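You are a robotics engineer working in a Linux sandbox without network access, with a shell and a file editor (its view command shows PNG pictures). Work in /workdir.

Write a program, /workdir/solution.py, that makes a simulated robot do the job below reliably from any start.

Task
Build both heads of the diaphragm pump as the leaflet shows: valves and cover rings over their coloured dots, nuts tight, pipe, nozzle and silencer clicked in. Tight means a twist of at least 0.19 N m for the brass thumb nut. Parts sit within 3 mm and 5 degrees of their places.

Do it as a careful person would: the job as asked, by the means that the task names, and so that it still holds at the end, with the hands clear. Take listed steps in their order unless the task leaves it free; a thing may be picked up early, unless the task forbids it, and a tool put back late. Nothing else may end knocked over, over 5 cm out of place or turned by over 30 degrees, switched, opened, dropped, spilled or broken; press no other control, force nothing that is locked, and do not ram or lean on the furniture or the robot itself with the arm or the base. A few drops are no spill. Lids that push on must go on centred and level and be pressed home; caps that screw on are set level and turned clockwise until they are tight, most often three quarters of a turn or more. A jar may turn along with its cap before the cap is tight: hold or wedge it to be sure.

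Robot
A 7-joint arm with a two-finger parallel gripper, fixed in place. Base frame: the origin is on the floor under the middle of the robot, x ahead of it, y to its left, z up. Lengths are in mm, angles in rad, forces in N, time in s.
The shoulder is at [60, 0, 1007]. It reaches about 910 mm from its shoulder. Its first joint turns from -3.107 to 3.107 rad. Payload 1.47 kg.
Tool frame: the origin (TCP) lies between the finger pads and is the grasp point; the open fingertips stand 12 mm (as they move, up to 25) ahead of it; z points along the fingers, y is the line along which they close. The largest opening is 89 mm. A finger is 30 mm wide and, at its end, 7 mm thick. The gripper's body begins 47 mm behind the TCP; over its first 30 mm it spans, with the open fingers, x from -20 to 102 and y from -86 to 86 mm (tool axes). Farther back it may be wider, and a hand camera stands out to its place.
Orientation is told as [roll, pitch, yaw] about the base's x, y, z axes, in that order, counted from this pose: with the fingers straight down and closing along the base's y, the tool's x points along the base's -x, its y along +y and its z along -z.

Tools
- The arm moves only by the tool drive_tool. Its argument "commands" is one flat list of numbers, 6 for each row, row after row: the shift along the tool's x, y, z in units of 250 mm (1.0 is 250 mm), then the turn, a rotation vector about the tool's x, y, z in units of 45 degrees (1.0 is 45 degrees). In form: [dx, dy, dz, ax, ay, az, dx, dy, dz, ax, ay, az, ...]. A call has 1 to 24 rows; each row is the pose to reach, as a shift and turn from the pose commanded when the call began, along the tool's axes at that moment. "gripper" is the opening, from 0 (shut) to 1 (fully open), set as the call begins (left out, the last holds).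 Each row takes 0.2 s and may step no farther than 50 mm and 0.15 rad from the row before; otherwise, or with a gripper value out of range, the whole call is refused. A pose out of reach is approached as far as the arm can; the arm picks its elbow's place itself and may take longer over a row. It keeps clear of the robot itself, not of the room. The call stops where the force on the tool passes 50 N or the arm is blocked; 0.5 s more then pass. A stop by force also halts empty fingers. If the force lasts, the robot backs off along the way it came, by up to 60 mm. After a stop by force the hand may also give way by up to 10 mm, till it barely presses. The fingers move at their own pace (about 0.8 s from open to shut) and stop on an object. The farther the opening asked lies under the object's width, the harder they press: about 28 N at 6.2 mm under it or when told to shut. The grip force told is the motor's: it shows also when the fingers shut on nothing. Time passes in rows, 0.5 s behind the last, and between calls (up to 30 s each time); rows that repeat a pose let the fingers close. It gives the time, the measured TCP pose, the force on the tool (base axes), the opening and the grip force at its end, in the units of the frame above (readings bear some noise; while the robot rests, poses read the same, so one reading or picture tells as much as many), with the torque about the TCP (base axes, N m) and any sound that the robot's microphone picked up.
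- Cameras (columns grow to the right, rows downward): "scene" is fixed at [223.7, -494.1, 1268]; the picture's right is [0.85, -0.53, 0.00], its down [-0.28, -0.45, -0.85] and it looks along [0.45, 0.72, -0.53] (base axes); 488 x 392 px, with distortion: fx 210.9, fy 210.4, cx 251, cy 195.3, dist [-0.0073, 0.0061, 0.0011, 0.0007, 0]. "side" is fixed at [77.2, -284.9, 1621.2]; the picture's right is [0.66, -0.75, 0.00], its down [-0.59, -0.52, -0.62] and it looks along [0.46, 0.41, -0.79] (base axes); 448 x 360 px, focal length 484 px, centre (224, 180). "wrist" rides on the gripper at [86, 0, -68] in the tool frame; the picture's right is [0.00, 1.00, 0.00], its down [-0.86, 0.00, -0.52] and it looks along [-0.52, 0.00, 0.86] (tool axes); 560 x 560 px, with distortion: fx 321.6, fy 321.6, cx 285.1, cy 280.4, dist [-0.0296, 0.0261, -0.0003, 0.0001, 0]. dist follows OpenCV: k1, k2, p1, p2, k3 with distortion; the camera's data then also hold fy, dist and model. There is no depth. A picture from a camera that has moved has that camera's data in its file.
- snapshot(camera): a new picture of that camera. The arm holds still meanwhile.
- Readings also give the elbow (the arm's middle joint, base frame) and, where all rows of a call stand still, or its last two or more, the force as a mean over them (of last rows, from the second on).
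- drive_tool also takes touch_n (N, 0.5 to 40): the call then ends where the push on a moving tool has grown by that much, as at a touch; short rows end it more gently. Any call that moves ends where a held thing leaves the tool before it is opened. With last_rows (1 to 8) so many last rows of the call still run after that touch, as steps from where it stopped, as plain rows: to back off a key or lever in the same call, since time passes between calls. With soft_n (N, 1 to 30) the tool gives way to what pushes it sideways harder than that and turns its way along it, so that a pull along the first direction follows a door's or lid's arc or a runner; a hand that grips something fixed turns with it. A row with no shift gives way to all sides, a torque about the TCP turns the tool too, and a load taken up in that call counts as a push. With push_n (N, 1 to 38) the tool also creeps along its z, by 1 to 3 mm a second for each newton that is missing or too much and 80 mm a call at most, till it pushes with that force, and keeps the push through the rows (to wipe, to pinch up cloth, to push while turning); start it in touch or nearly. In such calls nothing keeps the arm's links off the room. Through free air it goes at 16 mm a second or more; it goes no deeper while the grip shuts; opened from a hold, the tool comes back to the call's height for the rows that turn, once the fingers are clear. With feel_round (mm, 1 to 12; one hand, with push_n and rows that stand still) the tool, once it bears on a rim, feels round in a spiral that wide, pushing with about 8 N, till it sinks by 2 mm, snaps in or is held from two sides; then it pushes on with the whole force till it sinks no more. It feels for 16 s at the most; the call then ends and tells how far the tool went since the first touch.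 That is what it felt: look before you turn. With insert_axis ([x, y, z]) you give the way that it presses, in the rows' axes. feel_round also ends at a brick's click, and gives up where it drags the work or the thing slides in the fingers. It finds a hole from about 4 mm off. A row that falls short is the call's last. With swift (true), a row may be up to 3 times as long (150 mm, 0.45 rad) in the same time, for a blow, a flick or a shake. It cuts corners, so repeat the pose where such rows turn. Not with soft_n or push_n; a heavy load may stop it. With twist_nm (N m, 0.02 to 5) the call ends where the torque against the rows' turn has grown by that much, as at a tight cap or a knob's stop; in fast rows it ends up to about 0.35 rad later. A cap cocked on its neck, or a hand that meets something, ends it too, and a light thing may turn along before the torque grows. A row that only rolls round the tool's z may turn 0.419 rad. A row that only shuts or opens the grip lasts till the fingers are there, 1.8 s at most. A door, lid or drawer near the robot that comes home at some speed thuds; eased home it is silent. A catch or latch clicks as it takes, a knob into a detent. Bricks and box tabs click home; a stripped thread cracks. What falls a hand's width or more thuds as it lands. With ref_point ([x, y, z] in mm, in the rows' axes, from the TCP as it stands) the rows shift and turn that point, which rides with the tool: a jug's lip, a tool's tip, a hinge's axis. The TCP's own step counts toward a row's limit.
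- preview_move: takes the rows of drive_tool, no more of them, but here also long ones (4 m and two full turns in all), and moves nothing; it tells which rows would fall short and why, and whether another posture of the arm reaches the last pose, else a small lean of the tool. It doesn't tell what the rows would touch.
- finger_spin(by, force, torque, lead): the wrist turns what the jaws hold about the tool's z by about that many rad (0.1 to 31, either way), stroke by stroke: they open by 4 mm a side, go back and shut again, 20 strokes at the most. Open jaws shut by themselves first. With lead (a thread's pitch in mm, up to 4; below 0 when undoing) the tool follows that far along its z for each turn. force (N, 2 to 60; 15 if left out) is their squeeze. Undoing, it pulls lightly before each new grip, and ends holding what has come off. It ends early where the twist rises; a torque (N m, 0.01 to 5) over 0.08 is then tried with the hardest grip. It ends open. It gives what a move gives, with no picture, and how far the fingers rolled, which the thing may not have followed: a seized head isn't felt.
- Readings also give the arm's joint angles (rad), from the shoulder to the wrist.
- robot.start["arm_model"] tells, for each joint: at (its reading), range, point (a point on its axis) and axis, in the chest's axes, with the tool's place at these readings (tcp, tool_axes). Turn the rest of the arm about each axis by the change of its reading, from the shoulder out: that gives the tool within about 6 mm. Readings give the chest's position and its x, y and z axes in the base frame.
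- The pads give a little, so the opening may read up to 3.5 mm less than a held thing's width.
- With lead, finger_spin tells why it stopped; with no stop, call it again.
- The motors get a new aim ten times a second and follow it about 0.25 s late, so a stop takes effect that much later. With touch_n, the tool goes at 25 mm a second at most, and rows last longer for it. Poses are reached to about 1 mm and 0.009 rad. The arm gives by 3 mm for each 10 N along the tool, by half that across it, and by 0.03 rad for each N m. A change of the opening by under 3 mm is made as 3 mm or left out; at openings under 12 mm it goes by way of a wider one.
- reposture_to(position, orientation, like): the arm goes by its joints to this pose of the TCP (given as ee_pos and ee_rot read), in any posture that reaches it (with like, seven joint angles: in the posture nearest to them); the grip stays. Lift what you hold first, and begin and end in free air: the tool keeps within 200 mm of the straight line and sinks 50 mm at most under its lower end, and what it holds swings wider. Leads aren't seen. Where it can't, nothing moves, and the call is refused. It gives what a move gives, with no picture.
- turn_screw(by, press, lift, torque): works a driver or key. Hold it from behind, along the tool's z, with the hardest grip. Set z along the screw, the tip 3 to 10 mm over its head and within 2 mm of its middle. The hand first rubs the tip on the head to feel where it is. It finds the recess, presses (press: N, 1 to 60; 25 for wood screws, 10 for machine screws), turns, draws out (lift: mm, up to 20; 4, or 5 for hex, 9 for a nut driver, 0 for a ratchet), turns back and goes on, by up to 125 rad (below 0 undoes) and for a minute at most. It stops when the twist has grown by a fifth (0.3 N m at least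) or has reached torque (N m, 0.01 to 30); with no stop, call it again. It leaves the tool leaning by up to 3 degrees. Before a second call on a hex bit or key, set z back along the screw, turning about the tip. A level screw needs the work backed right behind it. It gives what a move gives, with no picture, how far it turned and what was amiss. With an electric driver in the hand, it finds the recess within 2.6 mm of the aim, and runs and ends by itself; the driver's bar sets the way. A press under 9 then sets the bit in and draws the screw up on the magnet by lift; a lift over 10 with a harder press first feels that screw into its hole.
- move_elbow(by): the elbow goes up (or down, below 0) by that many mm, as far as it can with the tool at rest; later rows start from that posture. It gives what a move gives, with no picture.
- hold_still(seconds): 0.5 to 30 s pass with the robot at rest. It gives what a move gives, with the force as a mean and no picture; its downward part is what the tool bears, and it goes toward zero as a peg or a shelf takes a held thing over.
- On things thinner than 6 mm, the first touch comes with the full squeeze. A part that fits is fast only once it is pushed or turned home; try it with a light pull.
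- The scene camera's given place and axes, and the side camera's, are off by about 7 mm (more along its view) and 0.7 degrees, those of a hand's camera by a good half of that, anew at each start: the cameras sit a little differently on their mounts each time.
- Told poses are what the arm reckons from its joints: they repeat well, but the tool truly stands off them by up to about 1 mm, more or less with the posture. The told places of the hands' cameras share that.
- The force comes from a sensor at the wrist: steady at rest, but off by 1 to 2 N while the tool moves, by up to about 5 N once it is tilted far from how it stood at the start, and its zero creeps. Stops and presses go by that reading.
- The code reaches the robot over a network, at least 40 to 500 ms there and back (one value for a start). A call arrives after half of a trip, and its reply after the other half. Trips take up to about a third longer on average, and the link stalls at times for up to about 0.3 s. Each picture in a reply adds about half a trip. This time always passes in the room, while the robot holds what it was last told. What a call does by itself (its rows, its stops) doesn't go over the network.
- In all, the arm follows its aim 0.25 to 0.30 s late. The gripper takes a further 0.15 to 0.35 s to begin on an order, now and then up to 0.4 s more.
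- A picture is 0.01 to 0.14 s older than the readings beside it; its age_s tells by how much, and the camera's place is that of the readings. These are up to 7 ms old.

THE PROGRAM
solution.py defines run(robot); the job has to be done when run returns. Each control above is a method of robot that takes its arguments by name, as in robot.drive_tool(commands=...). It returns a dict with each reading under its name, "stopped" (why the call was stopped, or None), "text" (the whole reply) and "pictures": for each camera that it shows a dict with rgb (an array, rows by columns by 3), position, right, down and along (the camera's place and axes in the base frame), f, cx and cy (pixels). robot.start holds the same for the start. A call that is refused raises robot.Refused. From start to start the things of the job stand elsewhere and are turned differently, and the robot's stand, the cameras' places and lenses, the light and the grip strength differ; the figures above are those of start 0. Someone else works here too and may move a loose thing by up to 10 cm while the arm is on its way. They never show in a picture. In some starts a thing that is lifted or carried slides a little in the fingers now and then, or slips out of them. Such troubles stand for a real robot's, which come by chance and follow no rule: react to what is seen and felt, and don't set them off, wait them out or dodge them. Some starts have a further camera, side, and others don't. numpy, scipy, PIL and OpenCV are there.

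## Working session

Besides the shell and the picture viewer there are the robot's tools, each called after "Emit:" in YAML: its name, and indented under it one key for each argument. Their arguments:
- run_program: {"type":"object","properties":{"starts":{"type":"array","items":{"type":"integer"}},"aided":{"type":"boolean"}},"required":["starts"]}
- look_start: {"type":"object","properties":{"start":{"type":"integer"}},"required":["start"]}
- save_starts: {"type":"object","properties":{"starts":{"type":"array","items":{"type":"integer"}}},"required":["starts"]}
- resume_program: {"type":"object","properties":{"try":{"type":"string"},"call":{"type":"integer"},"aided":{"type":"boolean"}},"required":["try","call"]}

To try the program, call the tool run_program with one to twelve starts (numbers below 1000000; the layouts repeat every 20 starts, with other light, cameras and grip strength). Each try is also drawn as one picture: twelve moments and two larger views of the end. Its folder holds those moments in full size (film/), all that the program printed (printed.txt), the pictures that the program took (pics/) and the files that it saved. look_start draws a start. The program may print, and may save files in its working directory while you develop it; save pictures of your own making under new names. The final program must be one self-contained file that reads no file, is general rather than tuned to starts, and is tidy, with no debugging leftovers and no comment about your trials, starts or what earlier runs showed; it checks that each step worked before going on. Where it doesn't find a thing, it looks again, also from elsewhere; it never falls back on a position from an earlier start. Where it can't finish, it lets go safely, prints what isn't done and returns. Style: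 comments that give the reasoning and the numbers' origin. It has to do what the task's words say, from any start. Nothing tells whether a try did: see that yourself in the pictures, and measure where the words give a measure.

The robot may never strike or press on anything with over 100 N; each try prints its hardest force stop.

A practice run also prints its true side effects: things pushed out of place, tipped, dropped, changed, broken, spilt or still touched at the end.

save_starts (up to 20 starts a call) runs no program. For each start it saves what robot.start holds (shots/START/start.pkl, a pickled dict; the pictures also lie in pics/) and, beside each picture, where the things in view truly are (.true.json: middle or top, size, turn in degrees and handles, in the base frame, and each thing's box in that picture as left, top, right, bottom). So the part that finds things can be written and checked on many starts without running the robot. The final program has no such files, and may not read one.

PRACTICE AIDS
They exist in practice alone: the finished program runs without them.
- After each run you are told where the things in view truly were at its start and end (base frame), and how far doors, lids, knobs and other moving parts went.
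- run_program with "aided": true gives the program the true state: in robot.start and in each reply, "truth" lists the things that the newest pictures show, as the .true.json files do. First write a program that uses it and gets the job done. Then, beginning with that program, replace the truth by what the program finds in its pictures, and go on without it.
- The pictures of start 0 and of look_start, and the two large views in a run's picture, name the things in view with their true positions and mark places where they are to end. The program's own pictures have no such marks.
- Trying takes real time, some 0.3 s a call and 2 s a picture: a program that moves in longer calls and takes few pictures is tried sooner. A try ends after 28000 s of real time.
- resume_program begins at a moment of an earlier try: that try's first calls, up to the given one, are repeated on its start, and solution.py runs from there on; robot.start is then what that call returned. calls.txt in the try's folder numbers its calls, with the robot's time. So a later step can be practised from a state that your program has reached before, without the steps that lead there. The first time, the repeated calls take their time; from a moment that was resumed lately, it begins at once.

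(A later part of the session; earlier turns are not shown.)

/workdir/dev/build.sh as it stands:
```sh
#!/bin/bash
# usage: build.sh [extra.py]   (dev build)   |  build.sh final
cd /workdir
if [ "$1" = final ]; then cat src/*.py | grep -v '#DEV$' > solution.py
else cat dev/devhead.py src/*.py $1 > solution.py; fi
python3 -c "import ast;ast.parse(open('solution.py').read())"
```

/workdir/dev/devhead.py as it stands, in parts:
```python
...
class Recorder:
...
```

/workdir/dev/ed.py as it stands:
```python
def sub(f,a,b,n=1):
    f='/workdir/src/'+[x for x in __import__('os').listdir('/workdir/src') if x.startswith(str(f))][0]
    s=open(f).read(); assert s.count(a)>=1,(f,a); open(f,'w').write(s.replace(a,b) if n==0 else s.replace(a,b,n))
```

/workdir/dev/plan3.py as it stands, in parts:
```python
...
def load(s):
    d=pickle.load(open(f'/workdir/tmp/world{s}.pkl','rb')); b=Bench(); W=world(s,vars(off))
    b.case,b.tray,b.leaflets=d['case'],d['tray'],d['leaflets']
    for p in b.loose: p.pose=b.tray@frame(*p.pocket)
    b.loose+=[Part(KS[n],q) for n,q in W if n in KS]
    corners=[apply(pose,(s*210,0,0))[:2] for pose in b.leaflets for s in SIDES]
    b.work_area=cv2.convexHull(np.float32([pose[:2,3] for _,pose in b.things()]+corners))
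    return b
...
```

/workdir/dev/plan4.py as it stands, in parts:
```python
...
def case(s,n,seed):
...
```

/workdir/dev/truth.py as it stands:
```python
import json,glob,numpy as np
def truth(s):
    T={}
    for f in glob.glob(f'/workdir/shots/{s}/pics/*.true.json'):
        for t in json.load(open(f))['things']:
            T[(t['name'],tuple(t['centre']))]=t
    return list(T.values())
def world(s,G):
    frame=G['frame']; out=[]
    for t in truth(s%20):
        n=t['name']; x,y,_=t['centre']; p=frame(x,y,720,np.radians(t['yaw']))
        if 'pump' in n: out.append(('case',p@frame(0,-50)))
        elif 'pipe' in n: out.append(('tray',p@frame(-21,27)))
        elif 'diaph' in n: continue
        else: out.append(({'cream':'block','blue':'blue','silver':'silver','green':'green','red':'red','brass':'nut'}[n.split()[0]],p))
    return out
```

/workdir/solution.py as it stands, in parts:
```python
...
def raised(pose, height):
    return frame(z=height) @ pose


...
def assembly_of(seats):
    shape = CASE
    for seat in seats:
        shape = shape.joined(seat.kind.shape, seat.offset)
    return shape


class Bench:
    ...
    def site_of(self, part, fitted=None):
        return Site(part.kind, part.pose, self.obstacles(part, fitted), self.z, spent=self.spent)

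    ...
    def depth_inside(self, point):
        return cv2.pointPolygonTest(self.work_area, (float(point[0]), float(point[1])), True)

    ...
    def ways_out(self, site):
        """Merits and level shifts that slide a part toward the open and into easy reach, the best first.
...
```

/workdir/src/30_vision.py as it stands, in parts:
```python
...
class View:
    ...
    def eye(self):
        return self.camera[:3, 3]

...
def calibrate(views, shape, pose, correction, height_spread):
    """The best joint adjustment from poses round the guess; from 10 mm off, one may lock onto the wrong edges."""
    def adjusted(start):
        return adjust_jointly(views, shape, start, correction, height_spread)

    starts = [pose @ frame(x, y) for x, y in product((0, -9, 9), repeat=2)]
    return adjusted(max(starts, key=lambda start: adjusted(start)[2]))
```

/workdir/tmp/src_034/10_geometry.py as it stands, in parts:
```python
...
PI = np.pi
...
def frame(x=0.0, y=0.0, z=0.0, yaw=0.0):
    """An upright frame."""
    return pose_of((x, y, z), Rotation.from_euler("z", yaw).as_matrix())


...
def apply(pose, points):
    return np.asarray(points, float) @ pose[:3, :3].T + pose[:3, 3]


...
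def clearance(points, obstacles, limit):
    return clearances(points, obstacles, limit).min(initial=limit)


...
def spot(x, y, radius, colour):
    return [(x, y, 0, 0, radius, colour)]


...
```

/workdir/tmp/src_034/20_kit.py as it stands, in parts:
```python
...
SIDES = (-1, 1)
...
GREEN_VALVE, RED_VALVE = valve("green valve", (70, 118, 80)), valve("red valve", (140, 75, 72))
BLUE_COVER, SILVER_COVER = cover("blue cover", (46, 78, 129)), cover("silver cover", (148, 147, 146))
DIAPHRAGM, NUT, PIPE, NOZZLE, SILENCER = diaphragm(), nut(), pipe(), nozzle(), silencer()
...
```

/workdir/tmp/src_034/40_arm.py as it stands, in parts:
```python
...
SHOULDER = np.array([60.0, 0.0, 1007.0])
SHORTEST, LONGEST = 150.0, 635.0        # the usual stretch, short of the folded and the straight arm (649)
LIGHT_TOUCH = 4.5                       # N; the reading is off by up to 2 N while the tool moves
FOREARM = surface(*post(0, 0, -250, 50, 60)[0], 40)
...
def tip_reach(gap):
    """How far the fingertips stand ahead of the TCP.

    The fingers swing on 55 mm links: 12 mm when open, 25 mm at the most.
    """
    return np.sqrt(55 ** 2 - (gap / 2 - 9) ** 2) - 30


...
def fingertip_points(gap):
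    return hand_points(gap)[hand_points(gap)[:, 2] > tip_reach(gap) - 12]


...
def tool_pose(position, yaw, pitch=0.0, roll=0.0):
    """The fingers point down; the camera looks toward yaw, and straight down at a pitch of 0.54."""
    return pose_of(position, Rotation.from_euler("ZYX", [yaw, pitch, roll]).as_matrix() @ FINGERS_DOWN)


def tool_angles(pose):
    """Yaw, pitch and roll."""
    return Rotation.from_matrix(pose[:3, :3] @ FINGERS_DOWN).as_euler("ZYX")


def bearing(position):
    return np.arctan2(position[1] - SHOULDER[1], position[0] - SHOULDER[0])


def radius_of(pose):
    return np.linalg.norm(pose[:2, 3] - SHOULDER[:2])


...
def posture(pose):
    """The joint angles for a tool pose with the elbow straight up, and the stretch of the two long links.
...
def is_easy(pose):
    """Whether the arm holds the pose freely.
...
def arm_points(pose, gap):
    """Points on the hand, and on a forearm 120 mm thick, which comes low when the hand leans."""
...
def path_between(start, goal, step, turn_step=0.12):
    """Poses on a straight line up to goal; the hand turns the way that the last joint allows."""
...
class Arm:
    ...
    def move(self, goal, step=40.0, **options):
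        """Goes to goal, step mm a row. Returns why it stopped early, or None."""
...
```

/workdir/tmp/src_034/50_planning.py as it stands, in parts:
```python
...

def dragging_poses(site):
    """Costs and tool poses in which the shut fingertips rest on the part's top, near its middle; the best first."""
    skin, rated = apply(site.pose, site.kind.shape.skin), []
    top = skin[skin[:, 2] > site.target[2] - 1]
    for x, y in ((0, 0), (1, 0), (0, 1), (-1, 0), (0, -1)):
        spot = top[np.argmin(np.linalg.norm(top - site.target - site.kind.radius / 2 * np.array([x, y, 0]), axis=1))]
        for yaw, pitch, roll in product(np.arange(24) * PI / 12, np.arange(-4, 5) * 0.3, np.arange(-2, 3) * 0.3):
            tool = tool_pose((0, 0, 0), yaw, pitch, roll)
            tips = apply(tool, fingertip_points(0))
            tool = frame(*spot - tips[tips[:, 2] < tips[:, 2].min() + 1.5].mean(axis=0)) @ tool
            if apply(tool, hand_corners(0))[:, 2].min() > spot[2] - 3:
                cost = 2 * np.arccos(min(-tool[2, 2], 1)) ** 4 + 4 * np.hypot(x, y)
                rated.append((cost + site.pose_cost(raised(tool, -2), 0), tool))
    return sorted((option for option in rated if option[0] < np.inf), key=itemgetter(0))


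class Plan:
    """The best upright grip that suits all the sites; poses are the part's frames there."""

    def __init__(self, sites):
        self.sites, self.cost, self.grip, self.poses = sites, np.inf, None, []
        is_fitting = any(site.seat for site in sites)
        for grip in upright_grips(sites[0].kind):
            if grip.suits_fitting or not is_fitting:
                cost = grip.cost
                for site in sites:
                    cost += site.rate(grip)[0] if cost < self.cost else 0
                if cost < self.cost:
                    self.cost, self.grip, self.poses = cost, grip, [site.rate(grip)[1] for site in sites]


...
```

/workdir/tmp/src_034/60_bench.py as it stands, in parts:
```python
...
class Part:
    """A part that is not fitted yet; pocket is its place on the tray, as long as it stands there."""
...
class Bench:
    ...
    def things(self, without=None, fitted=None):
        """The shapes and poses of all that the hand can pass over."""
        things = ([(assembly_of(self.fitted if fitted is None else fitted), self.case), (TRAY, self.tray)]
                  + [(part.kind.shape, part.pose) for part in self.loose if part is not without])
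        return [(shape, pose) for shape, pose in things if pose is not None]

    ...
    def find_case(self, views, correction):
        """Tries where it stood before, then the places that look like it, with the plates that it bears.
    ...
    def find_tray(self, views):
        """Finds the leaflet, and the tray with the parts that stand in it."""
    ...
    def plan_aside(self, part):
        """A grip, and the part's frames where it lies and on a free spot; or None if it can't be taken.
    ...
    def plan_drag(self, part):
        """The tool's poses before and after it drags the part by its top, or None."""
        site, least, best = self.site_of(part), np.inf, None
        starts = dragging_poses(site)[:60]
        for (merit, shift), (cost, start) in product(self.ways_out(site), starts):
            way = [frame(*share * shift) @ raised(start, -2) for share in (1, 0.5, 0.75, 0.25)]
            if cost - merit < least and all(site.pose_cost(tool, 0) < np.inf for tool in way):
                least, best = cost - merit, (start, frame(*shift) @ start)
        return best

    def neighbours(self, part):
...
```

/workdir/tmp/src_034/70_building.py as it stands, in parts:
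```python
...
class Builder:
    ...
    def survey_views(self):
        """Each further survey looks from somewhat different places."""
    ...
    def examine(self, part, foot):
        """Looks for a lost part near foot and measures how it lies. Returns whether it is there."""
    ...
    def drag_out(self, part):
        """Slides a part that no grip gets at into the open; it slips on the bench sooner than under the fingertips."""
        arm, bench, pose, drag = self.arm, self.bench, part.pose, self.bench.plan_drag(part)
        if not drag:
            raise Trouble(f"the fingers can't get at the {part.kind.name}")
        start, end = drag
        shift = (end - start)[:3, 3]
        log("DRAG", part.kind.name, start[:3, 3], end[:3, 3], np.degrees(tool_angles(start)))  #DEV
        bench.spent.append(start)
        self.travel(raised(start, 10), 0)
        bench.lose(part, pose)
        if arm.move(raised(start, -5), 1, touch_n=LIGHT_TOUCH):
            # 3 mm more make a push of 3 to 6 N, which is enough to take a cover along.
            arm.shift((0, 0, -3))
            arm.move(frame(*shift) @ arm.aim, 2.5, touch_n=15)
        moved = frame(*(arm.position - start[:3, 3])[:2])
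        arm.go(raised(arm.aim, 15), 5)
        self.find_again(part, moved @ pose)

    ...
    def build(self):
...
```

```bash
cd /workdir; cp -r src tmp/src_035; cat dev/ed.py; cat dev/devhead.py | head -70; python3 - <<'E'
import sys; sys.path.insert(0,'dev')
from ed import sub
sub(50,'''def dragging_poses(site):
''','''def resting_on(spot, yaw, pitch, roll=0.0):
    """The tool pose at these angles in which the lowest edge of the shut fingertips lies on spot."""
    tool = tool_pose((0, 0, 0), yaw, pitch, roll)
    tips = apply(tool, fingertip_points(0))
    return frame(*spot - tips[tips[:, 2] < tips[:, 2].min() + 1.5].mean(axis=0)) @ tool


def dragging_poses(site):
''')
sub(50,'''            tool = tool_pose((0, 0, 0), yaw, pitch, roll)
            tips = apply(tool, fingertip_points(0))
            tool = frame(*spot - tips[tips[:, 2] < tips[:, 2].min() + 1.5].mean(axis=0)) @ tool
''','''            tool = resting_on(spot, yaw, pitch, roll)
''')
sub(50,'''class Plan:
''','''def far_drag(site):
    """The tool's poses before and after it draws a part in from the end of the arm's reach, or None.

    Leaning outward by 0.9 in the arm's own plane, the fingertips get 20 mm farther than any
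    grip. The hand straightens on its way back, or else the wrist would pass through its lock.
    """
    outward = bearing(site.target)
    shift = -70 * np.array([np.cos(outward), np.sin(outward), 0])
    skin = apply(site.pose, site.kind.shape.skin)
    for pitch in np.arange(0.6, 0.91, 0.02):
        start = resting_on(site.target, outward + PI, pitch)
        if LONGEST - 20 < posture(start)[1] < STRAIGHT - 4:
            way = [start] + path_between(start, resting_on(site.target + shift, outward + PI, pitch - 0.45), 10)
            swept = [arm_points(tool, 0) for tool in way] + [skin + shift * k / 7 for k in range(1, 8)]
            return (start, way[-1]) if clearance(np.vstack(swept), site.obstacles, 1) > 0 else None
    return None


class Plan:
''')
sub(40,'''SHORTEST, LONGEST = 150.0, 635.0        # the usual stretch, short of the folded and the straight arm (649)
''','''STRAIGHT = 649.0                        # the stretch of the two long links, by the arm's model
SHORTEST, LONGEST = 150.0, 635.0        # their usual range, short of the folded and the straight arm
''')
sub(60,'''                least, best = cost - merit, (start, frame(*shift) @ start)
        return best
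''','''                least, best = cost - merit, (start, frame(*shift) @ start)
        return best or far_drag(site)
''')
sub(70,'''        start, end = drag
        shift = (end - start)[:3, 3]
''','''        start, end = drag
''')
sub(70,'''            arm.move(frame(*shift) @ arm.aim, 2.5, touch_n=15)
        moved = frame(*(arm.position - start[:3, 3])[:2])
''','''            arm.move(frame(*(arm.aim - start)[:3, 3]) @ end, 2.5, touch_n=15)
        moved = frame(*((arm.pose - start) @ (0, 0, tip_reach(0), 1))[:2])
''')
E
cat > dev/far4.py <<'E'
import sys,time; sys.path.insert(0,'/workdir/dev')
from plan3 import *
for kind in (NUT,RED_VALVE,SILVER_COVER):
  for r in (845,855,860,865,870,873,878,885,900):
    b=load(15); b.loose=[p for p in b.loose if p.pocket is not None and p.kind is not DIAPHRAGM]; b.fitted=sum(b.steps,[])[:13 if kind is NUT else 6]
    a=np.arctan2(294,822)+(0.04 if kind.is_plate else 0); part=Part(kind,frame(60+r*np.cos(a),r*np.sin(a),720)); b.loose.append(part); t0=time.time()
    p=b.plan_aside(part); d=None if p else b.plan_drag(part)
    s='aside' if p else 'none' if not d else 'drag '+' '.join(f'{posture(t)[1]:.0f}/{posture(t)[0][5]:.2f}' for t in [d[0]]+path_between(*d,10))+f' {tool_angles(d[0]).round(2)}'
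    print(kind.name,r,s,round(time.time()-t0),flush=True)
E
timeout 560 python3 dev/far4.py
```

```text
def sub(f,a,b,n=1):
    f='/workdir/src/'+[x for x in __import__('os').listdir('/workdir/src') if x.startswith(str(f))][0]
    s=open(f).read(); assert s.count(a)>=1,(f,a); open(f,'w').write(s.replace(a,b) if n==0 else s.replace(a,b,n))
import pickle as _pk, numpy as _np, cv2 as _cv2, time as _time
_np.set_printoptions(precision=2,suppress=True,linewidth=250)
_LAST=[None]; _LOG=open('log.txt','w'); _REC=[]; _N=[0]; _PICS=[0]
def log(*a):
    print(f'[{len(_REC)}]',*[round(float(x),3) if isinstance(x,(float,_np.floating)) else x for x in a],file=_LOG,flush=True)
def extra(reply):
    std=('clock','ee_pos','ee_rot','contact_force','ft_torque','finger_gap','grasp_force','joint angles','elbow','chest','joints allow','truth','stops so far','mean force')
    return ' | '.join(l.replace('the force on the tool changed by as much as was asked','TOUCH').split('; the commanded')[0] for l in reply['text'].split('\n') if not l.startswith(std))
class Recorder:
    def __init__(s,robot):
        s._r=robot; s.start=robot.start; s.Refused=robot.Refused; s._f=open('rec.pkl','wb'); s._save('start',{},robot.start)
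    def _save(s,n,kw,o):
        q=dict(o); q['pictures']={c:{**p,'rgb':_cv2.imencode('.png',p['rgb'])[1]} for c,p in o['pictures'].items() if c=='wrist'}
        _pk.dump((n,kw,q),s._f); s._f.flush()
    def __getattr__(s,n):
        def f(**kw):
            t=_time.time(); o=getattr(s._r,n)(**kw); o['wall']=(t,_time.time()); _LAST[0]=o; _REC.append(n); s._save(n,kw,o); return o
        return f
def overlay(view,items,name,size=280):
    im=_cv2.resize(view.rgb.astype('uint8')[:,:,::-1],None,fx=2,fy=2,interpolation=_cv2.INTER_CUBIC)
    for shape,pose,others in items:
        for u in view.edges_of(shape,pose,others)[1]: _cv2.circle(im,tuple(int(a) for a in (u+.5)*2),1,(255,0,255),-1)
    _cv2.imwrite(f'o{len(_REC):04d}_{name}.jpg',im,[_cv2.IMWRITE_JPEG_QUALITY,88])
DEG=_np.array([1,1,1,57.3,57.3,57.3])
import os as _os
def check_map(b): log('map',[(p.kind.name[:6],p.pose[:2,3].round().tolist()) for p in b.bench.loose if p.pocket is None],b.arm.reply['clock'],_time.process_time())
def dev_trouble(b):
    try: overlay(View(b.robot.snapshot(camera="wrist")["pictures"]["wrist"],b.arm.gap,b.arm.correction),[],"trouble")
    except Exception as e: log('no picture',e)
thumb nut 845 aside 5
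thumb nut 855 aside 16
thumb nut 860 aside 16
thumb nut 865 drag 637/0.31 631/0.30 625/0.30 620/0.30 615/0.31 609/0.31 605/0.32 600/0.33 596/0.33 [3.14 0.9  0.  ] 12
thumb nut 870 drag 637/0.31 632/0.31 627/0.30 622/0.30 617/0.31 612/0.31 608/0.32 604/0.32 600/0.33 596/0.33 [3.14 0.9  0.  ] 12
thumb nut 873 drag 640/0.32 634/0.31 628/0.31 622/0.31 617/0.31 612/0.31 607/0.32 602/0.33 598/0.33 [3.14 0.9  0.  ] 11
thumb nut 878 none 11
thumb nut 885 none 11
thumb nut 900 none 11
red valve 845 aside 10
red valve 855 aside 17
red valve 860 aside 14
red valve 865 aside 27
red valve 870 drag 638/0.32 632/0.31 627/0.30 622/0.30 617/0.31 612/0.31 608/0.32 604/0.32 600/0.33 596/0.33 [3.14 0.9  0.  ] 18
red valve 873 drag 640/0.33 634/0.31 628/0.31 623/0.31 617/0.31 612/0.31 607/0.32 602/0.33 598/0.33 [3.14 0.9  0.  ] 17
red valve 878 drag 645/0.11 639/0.16 635/0.23 633/0.32 633/0.42 634/0.53 637/0.65 [-2.8  0.9  0. ] 17
red valve 885 none 17
red valve 900 none 18
silver cover 845 drag 632/0.49 624/0.48 616/0.47 608/0.47 601/0.47 593/0.46 585/0.47 577/0.47 570/0.47 [ 2.62  0.9  -0.3 ] 3
silver cover 855 drag 633/0.36 626/0.35 619/0.35 611/0.34 605/0.35 598/0.35 591/0.35 585/0.36 579/0.36 [-2.36  0.9   0.  ] 2
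silver cover 860 drag 637/0.37 630/0.36 623/0.35 616/0.35 609/0.35 602/0.35 595/0.35 589/0.36 582/0.36 [-2.36  0.9   0.  ] 2
silver cover 865 drag 635/0.47 628/0.45 620/0.43 613/0.41 605/0.40 598/0.39 591/0.38 583/0.38 576/0.37 569/0.37 [ 3.14  0.6  -0.6 ] 2
silver cover 870 drag 631/0.50 624/0.49 616/0.48 608/0.47 600/0.47 593/0.47 585/0.47 577/0.47 569/0.48 [-1.83  0.9   0.3 ] 2
silver cover 873 drag 634/0.50 626/0.49 618/0.48 610/0.48 603/0.47 595/0.47 587/0.47 579/0.47 572/0.48 [-1.83  0.9   0.3 ] 2
silver cover 878 drag 636/0.47 628/0.46 621/0.45 613/0.44 605/0.44 597/0.44 590/0.44 582/0.44 575/0.44 [-2.62  0.9  -0.3 ] 2
silver cover 885 drag 636/0.36 629/0.35 621/0.34 614/0.34 607/0.34 600/0.34 594/0.35 587/0.35 581/0.36 [3.14 0.9  0.  ] 2
silver cover 900 none 2
```

```bash
cd /workdir; cp tmp/src_035/*.py src/; python3 - <<'E'
import sys; sys.path.insert(0,'dev')
from ed import sub
sub(40,'''def is_easy(pose):
    """Whether the arm holds the pose freely.
''','''def is_easy(pose, reserve=8):
    """Whether the arm holds the pose freely, with reserve mm of its reach left for corrections.
''')
sub(40,'''SHORTEST <= stretch <= LONGEST + 6 and''','''SHORTEST <= stretch <= STRAIGHT - reserve and''')
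sub(40,'''SHORTEST, LONGEST = 150.0, 635.0        # the usual stretch, short of the folded and the straight arm (649)
''','''STRAIGHT = 649.0                        # the stretch of the two long links, by the arm's model
SHORTEST, LONGEST = 150.0, 635.0        # their usual range, short of the folded and the straight arm
''')
sub(50,'''        The camera should see the target from 30 mm higher, and a spent pose is a last resort.
        """
        if not is_easy(tool):
''','''        The camera should see the target from 30 mm higher, and a spent pose is a last resort.
        Shut fingers only drag a part in, so they need less reach in reserve than a grip.
        """
        if not is_easy(tool, 8 if gap else 2):
''')
sub(50,'''    for x, y in ((0, 0), (1, 0), (0, 1), (-1, 0), (0, -1)):
        spot = top[np.argmin(np.linalg.norm(top - site.target - site.kind.radius / 2 * np.array([x, y, 0]), axis=1))]
''','''    outward = frame(*site.target, bearing(site.target))
    for x, y in ((0, 0), (0.5, 0), (0, 0.5), (-0.5, 0), (0, -0.5), (-0.8, 0)):
        spot = top[np.argmin(np.linalg.norm(top - apply(outward, site.kind.radius * np.array([x, y, 0])), axis=1))]
''')
sub(50,'''+ 4 * np.hypot(x, y)
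''','''+ 8 * np.hypot(x, y)
''')
sub(50,'''    """Costs and tool poses in which the shut fingertips rest on the part's top, near its middle; the best first."""
''','''    """Costs and tool poses in which the shut fingertips rest on the part's top; the best first.

    Near its middle, the part is least likely to tip. Its near edge serves at the end of the arm's reach.
    """
''')
E
sed -i 's/for r in (845,855,860,865,870,873,878,885,900)/for r in (865,873,878,882,886,890,900,915)/' dev/far4.py; timeout 560 python3 dev/far4.py
python3 - <<'E'
import pickle,base64
d=pickle.load(open('/workdir/tmp/world15.pkl','rb')); print(d.keys())
st={k:d[k] for k in ('case','tray','leaflets')}
open('/workdir/dev/x_far.py','w').write(f'''

def run(robot):
    import base64
    st=_pk.loads(base64.b64decode({base64.b64encode(pickle.dumps(st))!r}))
    robot=Recorder(robot); b=Builder(robot); B=b.bench; seats=sum(B.steps,[])
    B.case,B.tray,B.leaflets=st['case'],st['tray'],st['leaflets']; B.z=B.case[2,3]
    B.fitted=seats[:10]+seats[11:14]; B.is_measured=True
    B.loose=[p for p in B.loose if p.kind is not DIAPHRAGM]
    for p in B.loose: p.pose=B.tray@frame(*p.pocket)
    views=b.survey_views(); b.arm.correction=B.find_case(views,np.eye(4)); b.calibrate(b.arm.correction)
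    for v in views: v.camera=v.told@b.arm.correction
    B.find_tray(views)
    B.first_views,B.first_things=views,B.things()
    corners=[apply(pose,(s*210,0,0))[:2] for pose in B.leaflets for s in SIDES]
    B.work_area=cv2.convexHull(np.float32([pose[:2,3] for _,pose in B.things()]+corners+[(796,243),(420,330),(400,-200)]))
    nut=Part(NUT,frame(882,294,B.z)); B.lost=[nut]
    print(b.examine(nut,np.array([882,294,B.z])),nut.pose[:3,3],radius_of(nut.pose))
    n=len(B.fitted)+1; old=B.open_seats
    B.open_seats=lambda: old() if len(B.fitted)<n else []
    first=[1]; s0=b.survey
    b.survey=lambda: first.pop() if first else s0()
    b.build()
''')
E
dev/build.sh dev/x_far.py; ls runs | tail -3
```

```text
thumb nut 865 drag 637/0.31 631/0.30 625/0.30 620/0.30 615/0.31 609/0.31 605/0.32 600/0.33 596/0.33 [3.14 0.9  0.  ] 12
thumb nut 873 drag 636/0.31 630/0.31 625/0.30 620/0.30 616/0.31 611/0.31 607/0.32 603/0.32 599/0.33 595/0.34 [3.14 0.9  0.  ] 11
thumb nut 878 drag 641/0.32 634/0.31 628/0.31 623/0.31 617/0.31 612/0.32 607/0.32 603/0.33 598/0.34 [3.14 0.9  0.  ] 11
thumb nut 882 drag 645/0.34 638/0.32 633/0.32 628/0.31 623/0.31 618/0.31 614/0.32 610/0.32 605/0.33 601/0.34 [3.14 0.9  0.  ] 11
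thumb nut 886 none 11
thumb nut 890 none 11
thumb nut 900 none 11
thumb nut 915 none 11
red valve 865 aside 28
red valve 873 drag 640/0.33 634/0.31 628/0.31 623/0.31 617/0.31 612/0.31 607/0.32 602/0.33 598/0.33 [3.14 0.9  0.  ] 18
red valve 878 drag 646/0.35 639/0.33 634/0.32 629/0.31 624/0.31 619/0.31 614/0.32 610/0.32 606/0.33 602/0.33 [3.14 0.9  0.  ] 17
red valve 882 none 17
red valve 886 none 17
red valve 890 none 17
red valve 900 none 17
red valve 915 none 17
silver cover 865 drag 635/0.46 627/0.44 618/0.42 610/0.40 602/0.39 593/0.38 585/0.37 577/0.37 569/0.36 [-2.36  0.6   0.6 ] 3
silver cover 873 drag 634/0.48 627/0.47 620/0.46 613/0.46 606/0.45 599/0.45 592/0.45 586/0.45 579/0.46 572/0.46 [-2.62  0.9  -0.3 ] 2
silver cover 878 drag 631/0.36 624/0.35 617/0.34 610/0.34 603/0.35 596/0.35 590/0.35 583/0.36 577/0.37 [-2.36  0.9   0.  ] 2
silver cover 882 drag 635/0.37 627/0.35 620/0.35 613/0.35 606/0.35 599/0.35 593/0.35 586/0.36 580/0.36 [-2.36  0.9   0.  ] 2
silver cover 886 drag 633/0.36 626/0.35 619/0.35 611/0.35 605/0.35 598/0.35 591/0.36 585/0.36 579/0.37 [-2.36  0.9   0.  ] 2
silver cover 890 drag 635/0.34 627/0.33 619/0.33 612/0.32 605/0.32 598/0.33 592/0.33 585/0.34 [3.14 0.9  0.  ] 2
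silver cover 900 drag 643/0.38 635/0.35 628/0.34 620/0.33 613/0.33 606/0.33 599/0.33 593/0.34 586/0.34 [3.14 0.9  0.  ] 2
silver cover 915 none 2
dict_keys(['case', 'tray', 'leaflets', 'area', 'parts'])
035_start243
035_start252
035_start258
```

Emit:
resume_program:
  try: "035_start235"
  call: 602

```text
start 235: the program crashed; ended at 1449 s after 54 calls; force stops 0; side effects: none; picture: runs/036_start235/film.png
truly, at the start (base frame, mm): pump crankcase middle [595.0, -41.0, 784.0], turned -91.0 degrees; black diaphragm middle [618.0, 281.0, 736.0], turned -91.0 degrees; cream valve block middle [403.0, -202.0, 732.0], turned 167.0 degrees; green check valve middle [548.0, 355.0, 730.0], turned 127.0 degrees; red check valve middle [483.0, 102.0, 730.0], turned -7.0 degrees; blue head cover middle [664.0, -336.0, 734.0], turned -79.0 degrees; black diaphragm middle [617.0, 217.0, 736.0], turned -91.0 degrees; cream valve block middle [433.0, -319.0, 732.0], turned 104.0 degrees; green check valve middle [357.0, 67.0, 730.0], turned 38.0 degrees; red check valve middle [687.0, 329.0, 730.0], turned -77.0 degrees; silver head cover middle [590.0, -204.0, 734.0], turned -117.0 degrees; brass thumb nut middle [387.0, 109.0, 727.0], turned -10.0 degrees; brass thumb nut middle [403.0, -1.0, 727.0], turned 101.0 degrees; brass thumb nut middle [484.0, -238.0, 727.0], turned 137.0 degrees; brass thumb nut middle [796.0, 243.0, 727.0], turned 106.0 degrees; copper bridge pipe middle [562.0, 199.0, 751.0], turned -91.0 degrees
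truly, at the end (base frame, mm): pump crankcase middle [595.0, -41.0, 784.0], turned -91.0 degrees; black diaphragm middle [546.0, 15.0, 785.0], turned -114.0 degrees; cream valve block middle [546.0, 16.0, 798.0], turned -91.0 degrees; green check valve middle [547.0, 29.0, 811.0], turned 169.0 degrees; red check valve middle [546.0, 1.0, 811.0], turned -91.0 degrees; blue head cover middle [547.0, 15.0, 824.0], turned -91.0 degrees; black diaphragm middle [544.0, -95.0, 785.0], turned -98.0 degrees; cream valve block middle [544.0, -95.0, 798.0], turned 89.0 degrees; green check valve middle [545.0, -81.0, 811.0], turned 24.0 degrees; red check valve middle [544.0, -109.0, 811.0], turned 164.0 degrees; silver head cover middle [545.0, -95.0, 824.0], turned -91.0 degrees; brass thumb nut middle [509.0, -94.0, 845.0], turned -44.0 degrees; brass thumb nut middle [580.0, -96.0, 845.0], turned 51.0 degrees; brass thumb nut middle [582.0, 14.0, 845.0], turned 154.0 degrees; brass thumb nut middle [882.0, 294.0, 727.0], turned 101.0 degrees; copper bridge pipe middle [562.0, 198.0, 751.0], turned -91.0 degrees
Traceback (most recent call last):
  File "solution.py", line 2294, in run
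    views=b.survey_views(); b.arm.correction=B.find_case(views,np.eye(4)); b.calibrate(b.arm.correction)
                                                                           ~~~~~~~~~~~^^^^^^^^^^^^^^^^^^
  File "solution.py", line 1874, in calibrate
    raise Trouble("the camera could not be calibrated")
<run_path>.Trouble: the camera could not be calibrated
```

```bash
cd /workdir; python3 - <<'E'
s=open('dev/x_far.py').read()
s=s.replace("b.arm.correction=B.find_case(views,np.eye(4)); b.calibrate(b.arm.correction)",
"b.arm.correction=B.find_case(views,np.eye(4))\n    G=globals(); c0=G['calibrate']; G['calibrate']=lambda v,shape,*a: c0(v,assembly_of(B.fitted),*a)\n    b.calibrate(b.arm.correction); G['calibrate']=c0")
open('dev/x_far.py','w').write(s)
E
dev/build.sh dev/x_far.py; tail -22 solution.py | cut -c1-200; grep -a calibrated runs/036_start235/log.txt
```

```text
    import base64
    st=_pk.loads(base64.b64decode(b'gASVawIAAAAAAAB9lCiMBGNhc2WUjBZudW1weS5fY29yZS5tdWx0aWFycmF5lIwMX3JlY29uc3RydWN0lJOUjAVudW1weZSMB25kYXJyYXmUk5RLAIWUQwFilIeUUpQoSwFLBEsEhpRoBYwFZHR5cGWUk5SMAmY4lImI
    robot=Recorder(robot); b=Builder(robot); B=b.bench; seats=sum(B.steps,[])
    B.case,B.tray,B.leaflets=st['case'],st['tray'],st['leaflets']; B.z=B.case[2,3]
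    B.fitted=seats[:10]+seats[11:14]; B.is_measured=True
    B.loose=[p for p in B.loose if p.kind is not DIAPHRAGM]
    for p in B.loose: p.pose=B.tray@frame(*p.pocket)
    views=b.survey_views(); b.arm.correction=B.find_case(views,np.eye(4))
    G=globals(); c0=G['calibrate']; G['calibrate']=lambda v,shape,*a: c0(v,assembly_of(B.fitted),*a)
    b.calibrate(b.arm.correction); G['calibrate']=c0
    for v in views: v.camera=v.told@b.arm.correction
    B.find_tray(views)
    B.first_views,B.first_things=views,B.things()
    corners=[apply(pose,(s*210,0,0))[:2] for pose in B.leaflets for s in SIDES]
    B.work_area=cv2.convexHull(np.float32([pose[:2,3] for _,pose in B.things()]+corners+[(796,243),(420,330),(400,-200)]))
    nut=Part(NUT,frame(882,294,B.z)); B.lost=[nut]
    print(b.examine(nut,np.array([882,294,B.z])),nut.pose[:3,3],radius_of(nut.pose))
    n=len(B.fitted)+1; old=B.open_seats
    B.open_seats=lambda: old() if len(B.fitted)<n else []
    first=[1]; s0=b.survey
    b.survey=lambda: first.pop() if first else s0()
    b.build()
[54] calibrated [-3.87 -8.25 -2.59] [545.68 -39.66 716.19] -90.794 0.386
```

Emit:
resume_program:
  try: "035_start235"
  call: 602

```text
start 235: the program ran to its end; ended at 1944 s after 270 calls; force stops 0; side effects: none; picture: runs/037_start235/film.png
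truly, at the start (base frame, mm): pump crankcase middle [595.0, -41.0, 784.0], turned -91.0 degrees; black diaphragm middle [618.0, 281.0, 736.0], turned -91.0 degrees; cream valve block middle [403.0, -202.0, 732.0], turned 167.0 degrees; green check valve middle [548.0, 355.0, 730.0], turned 127.0 degrees; red check valve middle [483.0, 102.0, 730.0], turned -7.0 degrees; blue head cover middle [664.0, -336.0, 734.0], turned -79.0 degrees; black diaphragm middle [617.0, 217.0, 736.0], turned -91.0 degrees; cream valve block middle [433.0, -319.0, 732.0], turned 104.0 degrees; green check valve middle [357.0, 67.0, 730.0], turned 38.0 degrees; red check valve middle [687.0, 329.0, 730.0], turned -77.0 degrees; silver head cover middle [590.0, -204.0, 734.0], turned -117.0 degrees; brass thumb nut middle [387.0, 109.0, 727.0], turned -10.0 degrees; brass thumb nut middle [403.0, -1.0, 727.0], turned 101.0 degrees; brass thumb nut middle [484.0, -238.0, 727.0], turned 137.0 degrees; brass thumb nut middle [796.0, 243.0, 727.0], turned 106.0 degrees; copper bridge pipe middle [562.0, 199.0, 751.0], turned -91.0 degrees
truly, at the end (base frame, mm): pump crankcase middle [595.0, -41.0, 784.0], turned -91.0 degrees; cream valve block middle [546.0, 16.0, 798.0], turned -91.0 degrees; blue head cover middle [547.0, 15.0, 824.0], turned -91.0 degrees; cream valve block middle [544.0, -95.0, 798.0], turned 89.0 degrees; silver head cover middle [545.0, -95.0, 824.0], turned -91.0 degrees; brass thumb nut middle [509.0, -94.0, 845.0], turned -44.0 degrees; brass thumb nut middle [580.0, -96.0, 845.0], turned 51.0 degrees; brass thumb nut middle [582.0, 14.0, 845.0], turned 154.0 degrees; brass thumb nut middle [882.0, 294.0, 727.0], turned 101.0 degrees; copper bridge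 pipe middle [562.0, 198.0, 751.0], turned -91.0 degrees; green inlet nozzle middle [616.0, 157.0, 747.0], turned -91.0 degrees; red exhaust silencer middle [563.0, 281.0, 752.0], turned -91.0 degrees; thin red hose middle [435.0, 477.0, 724.0]
True [884.1  294.29 721.26] 875.0725819425194
Trouble: the fingers can't get at the thumb nut. Looking again.
Trouble: the fingers can't get at the thumb nut. Looking again.
Trouble: the fingers can't get at the thumb nut. Looking again.
Trouble: the fingers can't get at the thumb nut. Looking again.
Trouble: the fingers can't get at the thumb nut. Looking again.
Trouble: the fingers can't get at the thumb nut. Looking again.
Trouble: the fingers can't get at the thumb nut. Looking again.
Not done: the thumb nut at (-55, -36) on the crankcase.
Not done: the pipe at (0, 0) on the crankcase.
Not done: the nozzle at (-69, 0) on the crankcase.
Not done: the silencer at (69, 0) on the crankcase.
```

```bash
cd /workdir; grep -av "swing\|offset\|drive" runs/037_start235/log.txt | head -30 | cut -c1-220; cat > dev/far5.py <<'E'
import sys,os,pickle,glob,cv2,numpy as np
run=glob.glob('/workdir/runs/037_*')[0]
os.makedirs('/workdir/tmp/rpfar',exist_ok=True); os.chdir('/workdir/tmp/rpfar')
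rec=[]; f=open(run+'/rec.pkl','rb')
while True:
    try: rec.append(pickle.load(f))
    except EOFError: break
class Done(BaseException): pass
class Fake:
    class Refused(Exception): pass
    def __init__(s): s.i=0; s.start=rec[0][2]
    def __getattr__(s,n):
        def f(**kw):
            s.i+=1; assert rec[s.i][0]==n,(s.i,n,rec[s.i][0])
            o=dict(rec[s.i][2]); o['pictures']={c:{**p,'rgb':cv2.imdecode(p['rgb'],1)} for c,p in o['pictures'].items()}
            return o
        return f
G={}; exec(open(run+'/solution.py').read(),G); G['overlay']=lambda *a,**k:None
def grab(self,part):
    pickle.dump(dict(z=self.z,case=self.case,tray=self.tray,leaflets=self.leaflets,work_area=self.work_area,pose=part.pose),open('/workdir/tmp/far235.pkl','wb')); raise Done()
G['Bench'].plan_aside=grab
try: G['run'](Fake())
except Done: pass
E
timeout 500 python3 dev/far5.py; cat > dev/far6.py <<'E'
import sys,time; sys.path.insert(0,'/workdir/dev')
from plan3 import *
d=pickle.load(open('/workdir/tmp/far235.pkl','rb')); b=load(15); print(b.leaflets,d['leaflets'])
b.loose=[p for p in b.loose if p.pocket is not None and p.kind is not DIAPHRAGM]; b.fitted=sum(b.steps,[])[:13]
b.z,b.case,b.tray,b.leaflets,b.work_area=[d[k] for k in ('z','case','tray','leaflets','work_area')]
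part=Part(NUT,d['pose']); b.loose.append(part); site=b.site_of(part)
st=dragging_poses(site); w=b.ways_out(site); print(len(st),len(w),b.depth_inside(site.target))
for c,t in st[:10]: print(round(c,1),tool_angles(t),posture(raised(t,-2)))
for m,s in w[:10]: print(round(m,1),s)
print(b.plan_drag(part))
E
python3 dev/far6.py
```

```text
[26]    case? [545.67 -41.46] -91.162 0.919 [-2.68 -3.56 -2.74]
[54] calibrated [-2.13 -2.56 -2.65] [547.28 -39.83 720.15] -91.478 0.875
[54]    leaflet [(array([769., -50.]), 1.41), (array([771., -23.]), 1.13), (array([769., -60.]), 1.36), (array([772.,   4.]), 1.12), (array([768., -98.]), 1.11), (array([224., 278.]), -0.1), (array([210., 299.]), -0.08),
[99]    located thumb nut [(array([883.29, 294.12, 729.05]), 6, 0.78, 162), (array([882.3 , 293.69, 732.36]), 157, 0.61, 165)]
[99] EXAMINED thumb nut [882.   294.   720.15] [883.29 294.12 728.66] 6.378 0.785 162 5 True
[99] TROUBLE the fingers can't get at the thumb nut
[128]    case? [547.28 -39.83] -91.478 0.921 [-2.1  -3.81 -2.76]
[128]    leaflet [(array([768., -50.]), 1.61), (array([768., -43.]), 1.56), (array([767., -80.]), 1.39), (array([770.,  -8.]), 1.38), (array([ 765., -119.]), 1.38), (array([929., -97.]), 0.2), (array([930., -72.]), 0.2),
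[128]    check nozzle [617.75 156.76] [ 0.21 -0.02] 0.942 567
[128]    check silencer [564.39 281.48] [-0.04  0.01] 0.9 522
[128]    check pipe [563.3  198.48] [-0.05 -0.12] 0.836 1446
[128]    check thumb nut [884.1  294.29] [0.2  0.55] 0.912 273
[128] map [('thumb ', [884.0, 294.0])] 1589.2 100.957
[128] TROUBLE the fingers can't get at the thumb nut
[156]    case? [547.28 -39.83] -91.478 0.917 [-2.48 -3.71 -3.04]
[156]    leaflet [(array([767., -75.]), 1.31), (array([768., -50.]), 1.51), (array([ 766., -101.]), 1.2), (array([769., -22.]), 1.28), (array([ 765., -124.]), 1.21), (array([872., -33.]), 0.53), (array([882.,  -9.]), 0.5
[156]    check nozzle [617.76 156.79] [ 0.14 -0.02] 0.958 589
[156]    check silencer [564.33 281.47] [-0.08 -0.1 ] 0.909 441
[156]    check pipe [563.29 198.48] [-0.12 -0.01] 0.84 1167
[156]    check thumb nut [884.1  294.29] [-0.01  0.51] 0.958 265
[156] map [('thumb ', [884.0, 294.0])] 1655.7 146.308
[156] TROUBLE the fingers can't get at the thumb nut
[184]    case? [547.28 -39.83] -91.478 0.917 [-2.31 -3.77 -2.92]
[184]    leaflet [(array([768., -50.]), 1.61), (array([769., -22.]), 1.39), (array([767., -69.]), 1.39), (array([770.,  -1.]), 1.38), (array([766., -98.]), 1.38), (array([224., 277.]), -0.1), (array([210., 294.]), -0.06)
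[184]    check nozzle [617.74 156.87] [ 0.14 -0.02] 0.961 519
[184]    check silencer [564.42 281.6 ] [-0.09 -0.06] 0.899 526
[184]    check pipe [563.3  198.61] [-0.   -0.26] 0.855 1329
[184]    check thumb nut [884.1  294.29] [0.15 0.79] 0.908 306
[184] map [('thumb ', [884.0, 294.0])] 1719.2 192.674
[184] TROUBLE the fingers can't get at the thumb nut
True [884.1  294.29 721.26] 875.0725819425455
[array([[ -0.04,   0.48,  -0.87, 766.9 ],
       [ -1.  ,  -0.02,   0.03, -51.83],
       [  0.  ,   0.87,   0.48, 720.  ],
       [  0.  ,   0.  ,   0.  ,   1.  ]])] [array([[ -0.04,   0.48,  -0.87, 769.12],
       [ -1.  ,  -0.02,   0.03, -50.5 ],
       [ -0.  ,   0.87,   0.48, 720.15],
       [  0.  ,   0.  ,   0.  ,   1.  ]])]
0 57 -101.16028696070812
4.1 [-73.91 -30.61   0.  ]
3.6 [-80.   0.   0.]
3.2 [-56.57 -56.57   0.  ]
2.6 [-64.67 -26.79   0.  ]
2.2 [-70.   0.   0.]
1.8 [-49.5 -49.5   0. ]
1.8 [-73.91  30.61   0.  ]
1.1 [-55.43 -22.96   0.  ]
1.0 [-30.61 -73.91   0.  ]
0.7 [-60.   0.   0.]
None
```

```bash
cd /workdir; cat src/35_finding.py
```

```text
# ---------------------------------------------------------------------------
# Finding things: colour patterns matched with a top view made of several pictures
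# ---------------------------------------------------------------------------

MAP_LOW, MAP_HIGH = np.array([120.0, -600.0]), np.array([1000.0, 740.0])      # all that the arm can reach


def shade_and_hue(tones, weights):
    """Log colours as brightness, red-green and yellow-blue."""
    mix = np.array([[1 / 3, 1 / 3, 1 / 3], [1, -1, 0], [0.5, 0.5, -1]]) * np.array(weights)[:, None]
    return (tones @ mix.T).astype(np.float32)


def bench_tone(views):
    """The log colour of the bench: the commonest one above the fingers, found by mean shift."""
    tones = np.concatenate([np.log(view.rgb[:400:6, ::6].reshape(-1, 3) + 8) for view in views])
    mode = np.median(tones, axis=0)
    for _ in range(4):
        distance = np.linalg.norm(shade_and_hue(tones - mode, (0.3, 1, 1)), axis=1)
        mode = np.median(tones[distance < np.percentile(distance, 30)], axis=0)
    return mode


def top_view(views, bench, pattern, others, supports):
    """Log colours over the bench's, on a grid at the pattern's height over the bench and the supports.

    Only what lies at that height shows alike in all the pictures, so their
    median keeps it and blurs the rest.
    """
    cell = pattern.cell
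    x, y = np.meshgrid(*(np.arange(low, high, cell) for low, high in zip(MAP_LOW, MAP_HIGH)))
    grid = np.stack([x, y, ground(x, y, bench, supports) + pattern.height], axis=-1)
    coarse = grid[::int(8 / cell), ::int(8 / cell)]
    layers = []
    for view in views:
        pixels = view.project(grid)
        seen = view.shows(coarse.reshape(-1, 3), others).reshape(coarse.shape[:2]).astype(np.uint8)
        seen = cv2.resize(cv2.erode(seen, np.ones((3, 3))), x.shape[::-1], interpolation=cv2.INTER_NEAREST)
        layer = np.log(sample(cv2.GaussianBlur(view.rgb, (0, 0), cell / 4), pixels, cv2.INTER_LINEAR) + 8)
        layer[(seen == 0) | (pixels[..., 1] > 470)] = np.nan
        layers.append(layer)
    layers = np.sort(layers, axis=0)
    count = np.maximum(np.sum(~np.isnan(layers), axis=0, keepdims=True), 1)
    median = sum(np.take_along_axis(layers, middle, 0)[0] for middle in ((count - 1) // 2, count // 2)) / 2
    return np.nan_to_num(median - bench_tone(views))


def match_pattern(views, pattern, bench, others, supports=()):
    """For each cell of the top view, the pattern's best score (1 is perfect) and its yaw there.

    The score is Dice's, 2 a.b / (a.a + b.b), over the pattern and a border of
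    bench round it; the mean brightness is left out.
    """
    cell = pattern.cell
    seen = shade_and_hue(top_view(views, bench, pattern, others, supports), pattern.weights)
    energy = np.sum(seen ** 2, axis=-1)
    half = int((pattern.radius + pattern.border) / cell) + 1
    fine = np.arange(-3 * half - 1, 3 * half + 2) * cell / 3
    x, y = np.meshgrid(fine, fine)
    best, yaws = np.full(energy.shape, -1, np.float32), np.zeros(energy.shape)

    def shrunk(image):
        return cv2.resize(image.astype(np.float32), (2 * half + 1,) * 2, interpolation=cv2.INTER_AREA)

    def summed(image, kernel):
        return cv2.filter2D(image, -1, kernel, borderType=cv2.BORDER_CONSTANT)

    # One step of yaw moves the pattern's farthest corner by two cells.
    for yaw in np.arange(0, pattern.period or 0.01, 2 / half):
        colours, window = pattern.paint(x * np.cos(yaw) + y * np.sin(yaw), y * np.cos(yaw) - x * np.sin(yaw))
        wanted, window = shade_and_hue(np.log(shrunk(colours) / 100), pattern.weights), shrunk(window)
        wanted[..., 0] -= np.average(wanted[..., 0], weights=window)
        common = sum(summed(seen[..., i], wanted[..., i] * window) for i in range(3))
        score = 2 * common / (summed(energy, window) - summed(seen[..., 0], window) ** 2 / window.sum()
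                              + np.sum(wanted ** 2 * window[..., None]))
        yaws[score > best] = yaw
        best = np.maximum(best, score)
    return best, yaws


def peaks(scores, yaws, pattern, bench, least):
    """Scores and poses of the local best matches, the best first."""
    size = 2 * int(min(pattern.radius, 25) / pattern.cell) + 1
    rows, columns = np.nonzero((scores > least) & (scores == cv2.dilate(scores, np.ones((size, size)))))
    found = [(scores[row, column], frame(*MAP_LOW + pattern.cell * np.array([column, row]), bench, yaws[row, column]))
             for row, column in zip(rows, columns)]
    return sorted(found, key=itemgetter(0), reverse=True)


def candidates(views, pattern, bench, least, others=()):
    return peaks(*match_pattern(views, pattern, bench, others), pattern, bench, least)


def remoteness(pose, anchors):
    """A penalty for lying far from all the anchors.

    The kit lies within about 340 mm of the crankcase or the tray. Another job's
    things, some of which look like parts, begin about 480 mm from them.
    """
    return max(min(apart(pose, anchor) for anchor in anchors) - 320, 0) / 250


def find(views, shape, pattern, bench, others, anchors):
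    """Merits and upright poses where both the colours and the edges suit, the likeliest first."""
    spread = [4, 4, 0, 0, 0, 0.05 if pattern.period else 0]
    free = [(score - remoteness(pose, anchors), pose) for score, pose in candidates(views, pattern, bench, 0.45, others)
            if clearance(raised(pose, 5)[None, :3, 3], others, 5) == 5]
    rated = []
    for score, pose in sorted(free, key=itemgetter(0), reverse=True)[:16]:
        fit = Fit(views, shape, pose, spread, others, reaches=(4, 3, 2, 1.5))
        # Real things reach a sum of 1.2 (in blurred pictures) to 1.9.
        if score + fit.share > 1.05:
            rated.append((score + fit.share, fit.pose))
    found = []
    for merit, pose in sorted(rated, key=itemgetter(0), reverse=True):
        log("   candidate", pose[:2, 3], np.degrees(wrap(yaw_of(pose))), merit)  #DEV
        if all(apart(pose, other) > pattern.radius for _, other in found):
            found.append((merit, pose))
    return found


def find_leaflet(views, bench, others, case):
    """It faces the robot from up to 300 mm behind the crankcase; other leaflets and the wall's foot lie farther off.

    Its long margin tells little about where it lies along it, so the fit starts from several places.
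    """
    guesses = [(score - max(apart(pose, case) - 300, 0) / 150, pose)
               for score, pose in candidates(views, LEAFLET_PATTERN, bench, 0.5, others)
               if np.cos(yaw_of(pose) + PI / 2 - bearing(pose[:3, 3])) > 0.5]
    rated = []
    for (score, pose), x in product(sorted(guesses, key=itemgetter(0), reverse=True)[:3], (0, -25, 25, -50, 50)):
        fit = Fit(views, LEAFLET, pose @ frame(x) @ LEAFLET_LEAN, [15, 8, 0, 0, 0, 0.05], others, inverse(LEAFLET_LEAN),
                  reaches=(12, 8, 5, 3, 2))
        rated.append((score + fit.share, fit.pose))
    log("   leaflet", [(pose[:2, 3].round(), round(float(merit), 2)) for merit, pose in rated])  #DEV
    # The leaflet reaches a sum of 1.15 to 1.65.
    return [pose for merit, pose in sorted(rated, key=itemgetter(0), reverse=True)[:1] if merit > 1]


# ---------------------------------------------------------------------------
# Finding how a part lies, whichever way it has fallen
# ---------------------------------------------------------------------------

def edge_maps(view, blur):
    """For eight directions: how near each pixel is to an edge across it; 1 on the edge, fading over blur px."""
    across, down = (cv2.Sobel(view.tones, cv2.CV_32F, *order) for order in ((1, 0), (0, 1)))
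    slope = np.sqrt(np.mean((across + 1j * down) ** 2, axis=2))
    # Sobel's weights sum to 8; slopes of 3 are grain.
    edges = cv2.Canny(np.int16(slope.real), np.int16(slope.imag), 8 * 3, 8 * 5, L2gradient=True) > 0
    maps = []
    for direction in np.arange(8) * PI / 8:
        suits = edges & (np.abs(np.cos(np.angle(slope) - direction)) > np.cos(0.35))
        maps.append(np.exp(-0.5 * (cv2.distanceTransform(np.uint8(~suits), cv2.DIST_L2, 3) / blur) ** 2))
    return np.array(maps)


def resting(kind, attitude):
    """The part in that attitude, touching the plane z = 0 with its middle over the origin."""
    pose = attitude @ frame(*-kind.middle)
    return raised(pose, -apply(pose, kind.shape.skin)[:, 2].min())


def attitudes(kind):
    """A round part may point anywhere; the others lie on one of their faces, or lean a little from it."""
    step = min(0.3, 7 / kind.radius)
    if not kind.period:
        return [frame(yaw=yaw) @ tilted(tilt) for tilt in np.linspace(0, PI, 13)
                for yaw in np.arange(0, 2 * PI, step / max(np.sin(tilt), 0.01))]
    faces = [tilted(tilts[0]) for tilts in kind.rests] + [tilted(0, PI / 2)] * kind.is_plate
    return [frame(yaw=yaw) @ tilted(*lean) @ face for face in faces for yaw in np.arange(0, 2 * PI, step)
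            for lean in ((0, 0), (0.3, 0), (-0.3, 0), (0, 0.3), (0, -0.3))]


def is_vacant(points, taken):
    """Whether a part's middle could lie at these points; no two parts' middles (taken) come within 9 mm."""
    return np.linalg.norm(points[..., None, :] - taken, axis=-1).min(axis=-1, initial=9) >= 9


def rough_poses(views, kind, foot, taken):
    """The poses that put most of the part's edges near the pictures' edges.

    They lie round foot, a point on its support; it may also have sunk into a hole.
    """
    step = 1.5 + kind.radius / 12
    shifts = step * np.array(list(product(range(-4, 5), range(-4, 5), range(-5, 5))))
    maps = [edge_maps(view, 0.5 * step * view.focal[0] / np.linalg.norm(view.eye - foot)) for view in views]
    offsets = [np.rint(view.project(foot + shifts) - view.project(foot)).astype(int) for view in views]
    rated = []
    for attitude in attitudes(kind):
        pose, total, count = frame(*foot) @ resting(kind, attitude), 0, 0
        for view, nearness, offset in zip(views, maps, offsets):
            _, pixels, normals = view.edges_of(kind.shape, pose)
            direction = np.rint(np.arctan2(normals[:, 1], normals[:, 0]) * 8 / PI).astype(int) % 8
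            rows, columns = nearness.shape[1:]
            index = (direction * rows * columns + np.rint(pixels).astype(int) @ (1, columns))[:, None]
            total += nearness.take(index + offset @ (1, columns), mode="clip").sum(axis=0)
            count += len(pixels)
        total *= is_vacant(apply(pose, kind.middle) + shifts, taken)
        rated.append((total.max() / max(count, 1), frame(*shifts[total.argmax()]) @ pose))
    return [pose for _, pose in sorted(rated, key=itemgetter(0), reverse=True)[:16]]


def level_pivot(kind, pose):
    """A level frame at the part's middle, given in the part's own."""
    return inverse(pose) @ frame(*apply(pose, kind.middle), yaw_of(pose))


def locate(views, kind, foot, bench, others, taken):
    """The best fit of the part near foot. Upside down it differs only by a few edges, so both ways up are tried."""
    def fitted(pose):
        fit = Fit(views, kind.shape, pose, [3, 3, 3, 0.2, 0.2, 0.2], others, frame(*kind.middle), (6, 4, 3, 2, 1.5))
        if foot_of(kind, fit.pose)[2] > bench - 1.5:
            return fit
        # Sunk into the bench, the wrong way up might suit better than the right one.
        pose = settled(kind, fit.pose, bench)
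        return Fit(views, kind.shape, pose, [2, 2, 0.1, 0, 0, 0.05], others, level_pivot(kind, pose), (3, 2, 1.5))

    def hits_over_misses(fit):
        return fit.count * (fit.share - 0.6)

    best = max(map(fitted, rough_poses(views, kind, foot, taken)), key=hits_over_misses)
    flipped = fitted(best.pose @ kind.flip)
    log("   located", kind.name, [(apply(f.pose, kind.middle), round(np.degrees(lean_of(f.pose))), round(float(f.share), 2), f.count) for f in (best, flipped)])  #DEV
    return max(best, flipped, key=hits_over_misses)


def settled(kind, pose, bench):
    """The pose without a fit's noise: a face that is nearly level is level, and what nearly touches the bench does."""
    if kind.is_reversible and lean_of(pose) > PI / 2:
        pose = pose @ kind.flip
    # A round part's x is made level.
    turn = (pose if kind.period else frame(yaw=np.arctan2(pose[0, 2], -pose[1, 2])) @ tilted(lean_of(pose)))[:3, :3]
    up = max([*turn.T, *-turn.T], key=itemgetter(2))
    if up[2] > np.cos(0.1):
        turn = Rotation.from_rotvec(np.cross(up, (0, 0, 1))).as_matrix() @ turn
    pose = pose_of(apply(pose, kind.middle) - turn @ kind.middle, turn)
    gap = foot_of(kind, pose)[2] - bench
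    return raised(pose, -gap) if gap < 2.5 else pose


def foot_of(kind, pose):
    """The point under the part's middle that is as low as its lowest."""
    return np.r_[apply(pose, kind.middle)[:2], apply(pose, kind.shape.skin)[:, 2].min()]


def colours_suit(views, kind, pose):
    """Whether the part's red marks look red and its green marks green, taken together."""
    redness = 0
    for points, sign in kind.marks:
        for view in views:
            colours = sample(view.rgb, view.project(apply(pose, points))[None], cv2.INTER_LINEAR)
            redness += sign * np.mean(shade_and_hue(np.log(colours + 8), (1, 1, 1))[..., 1])
    return redness >= 0
```

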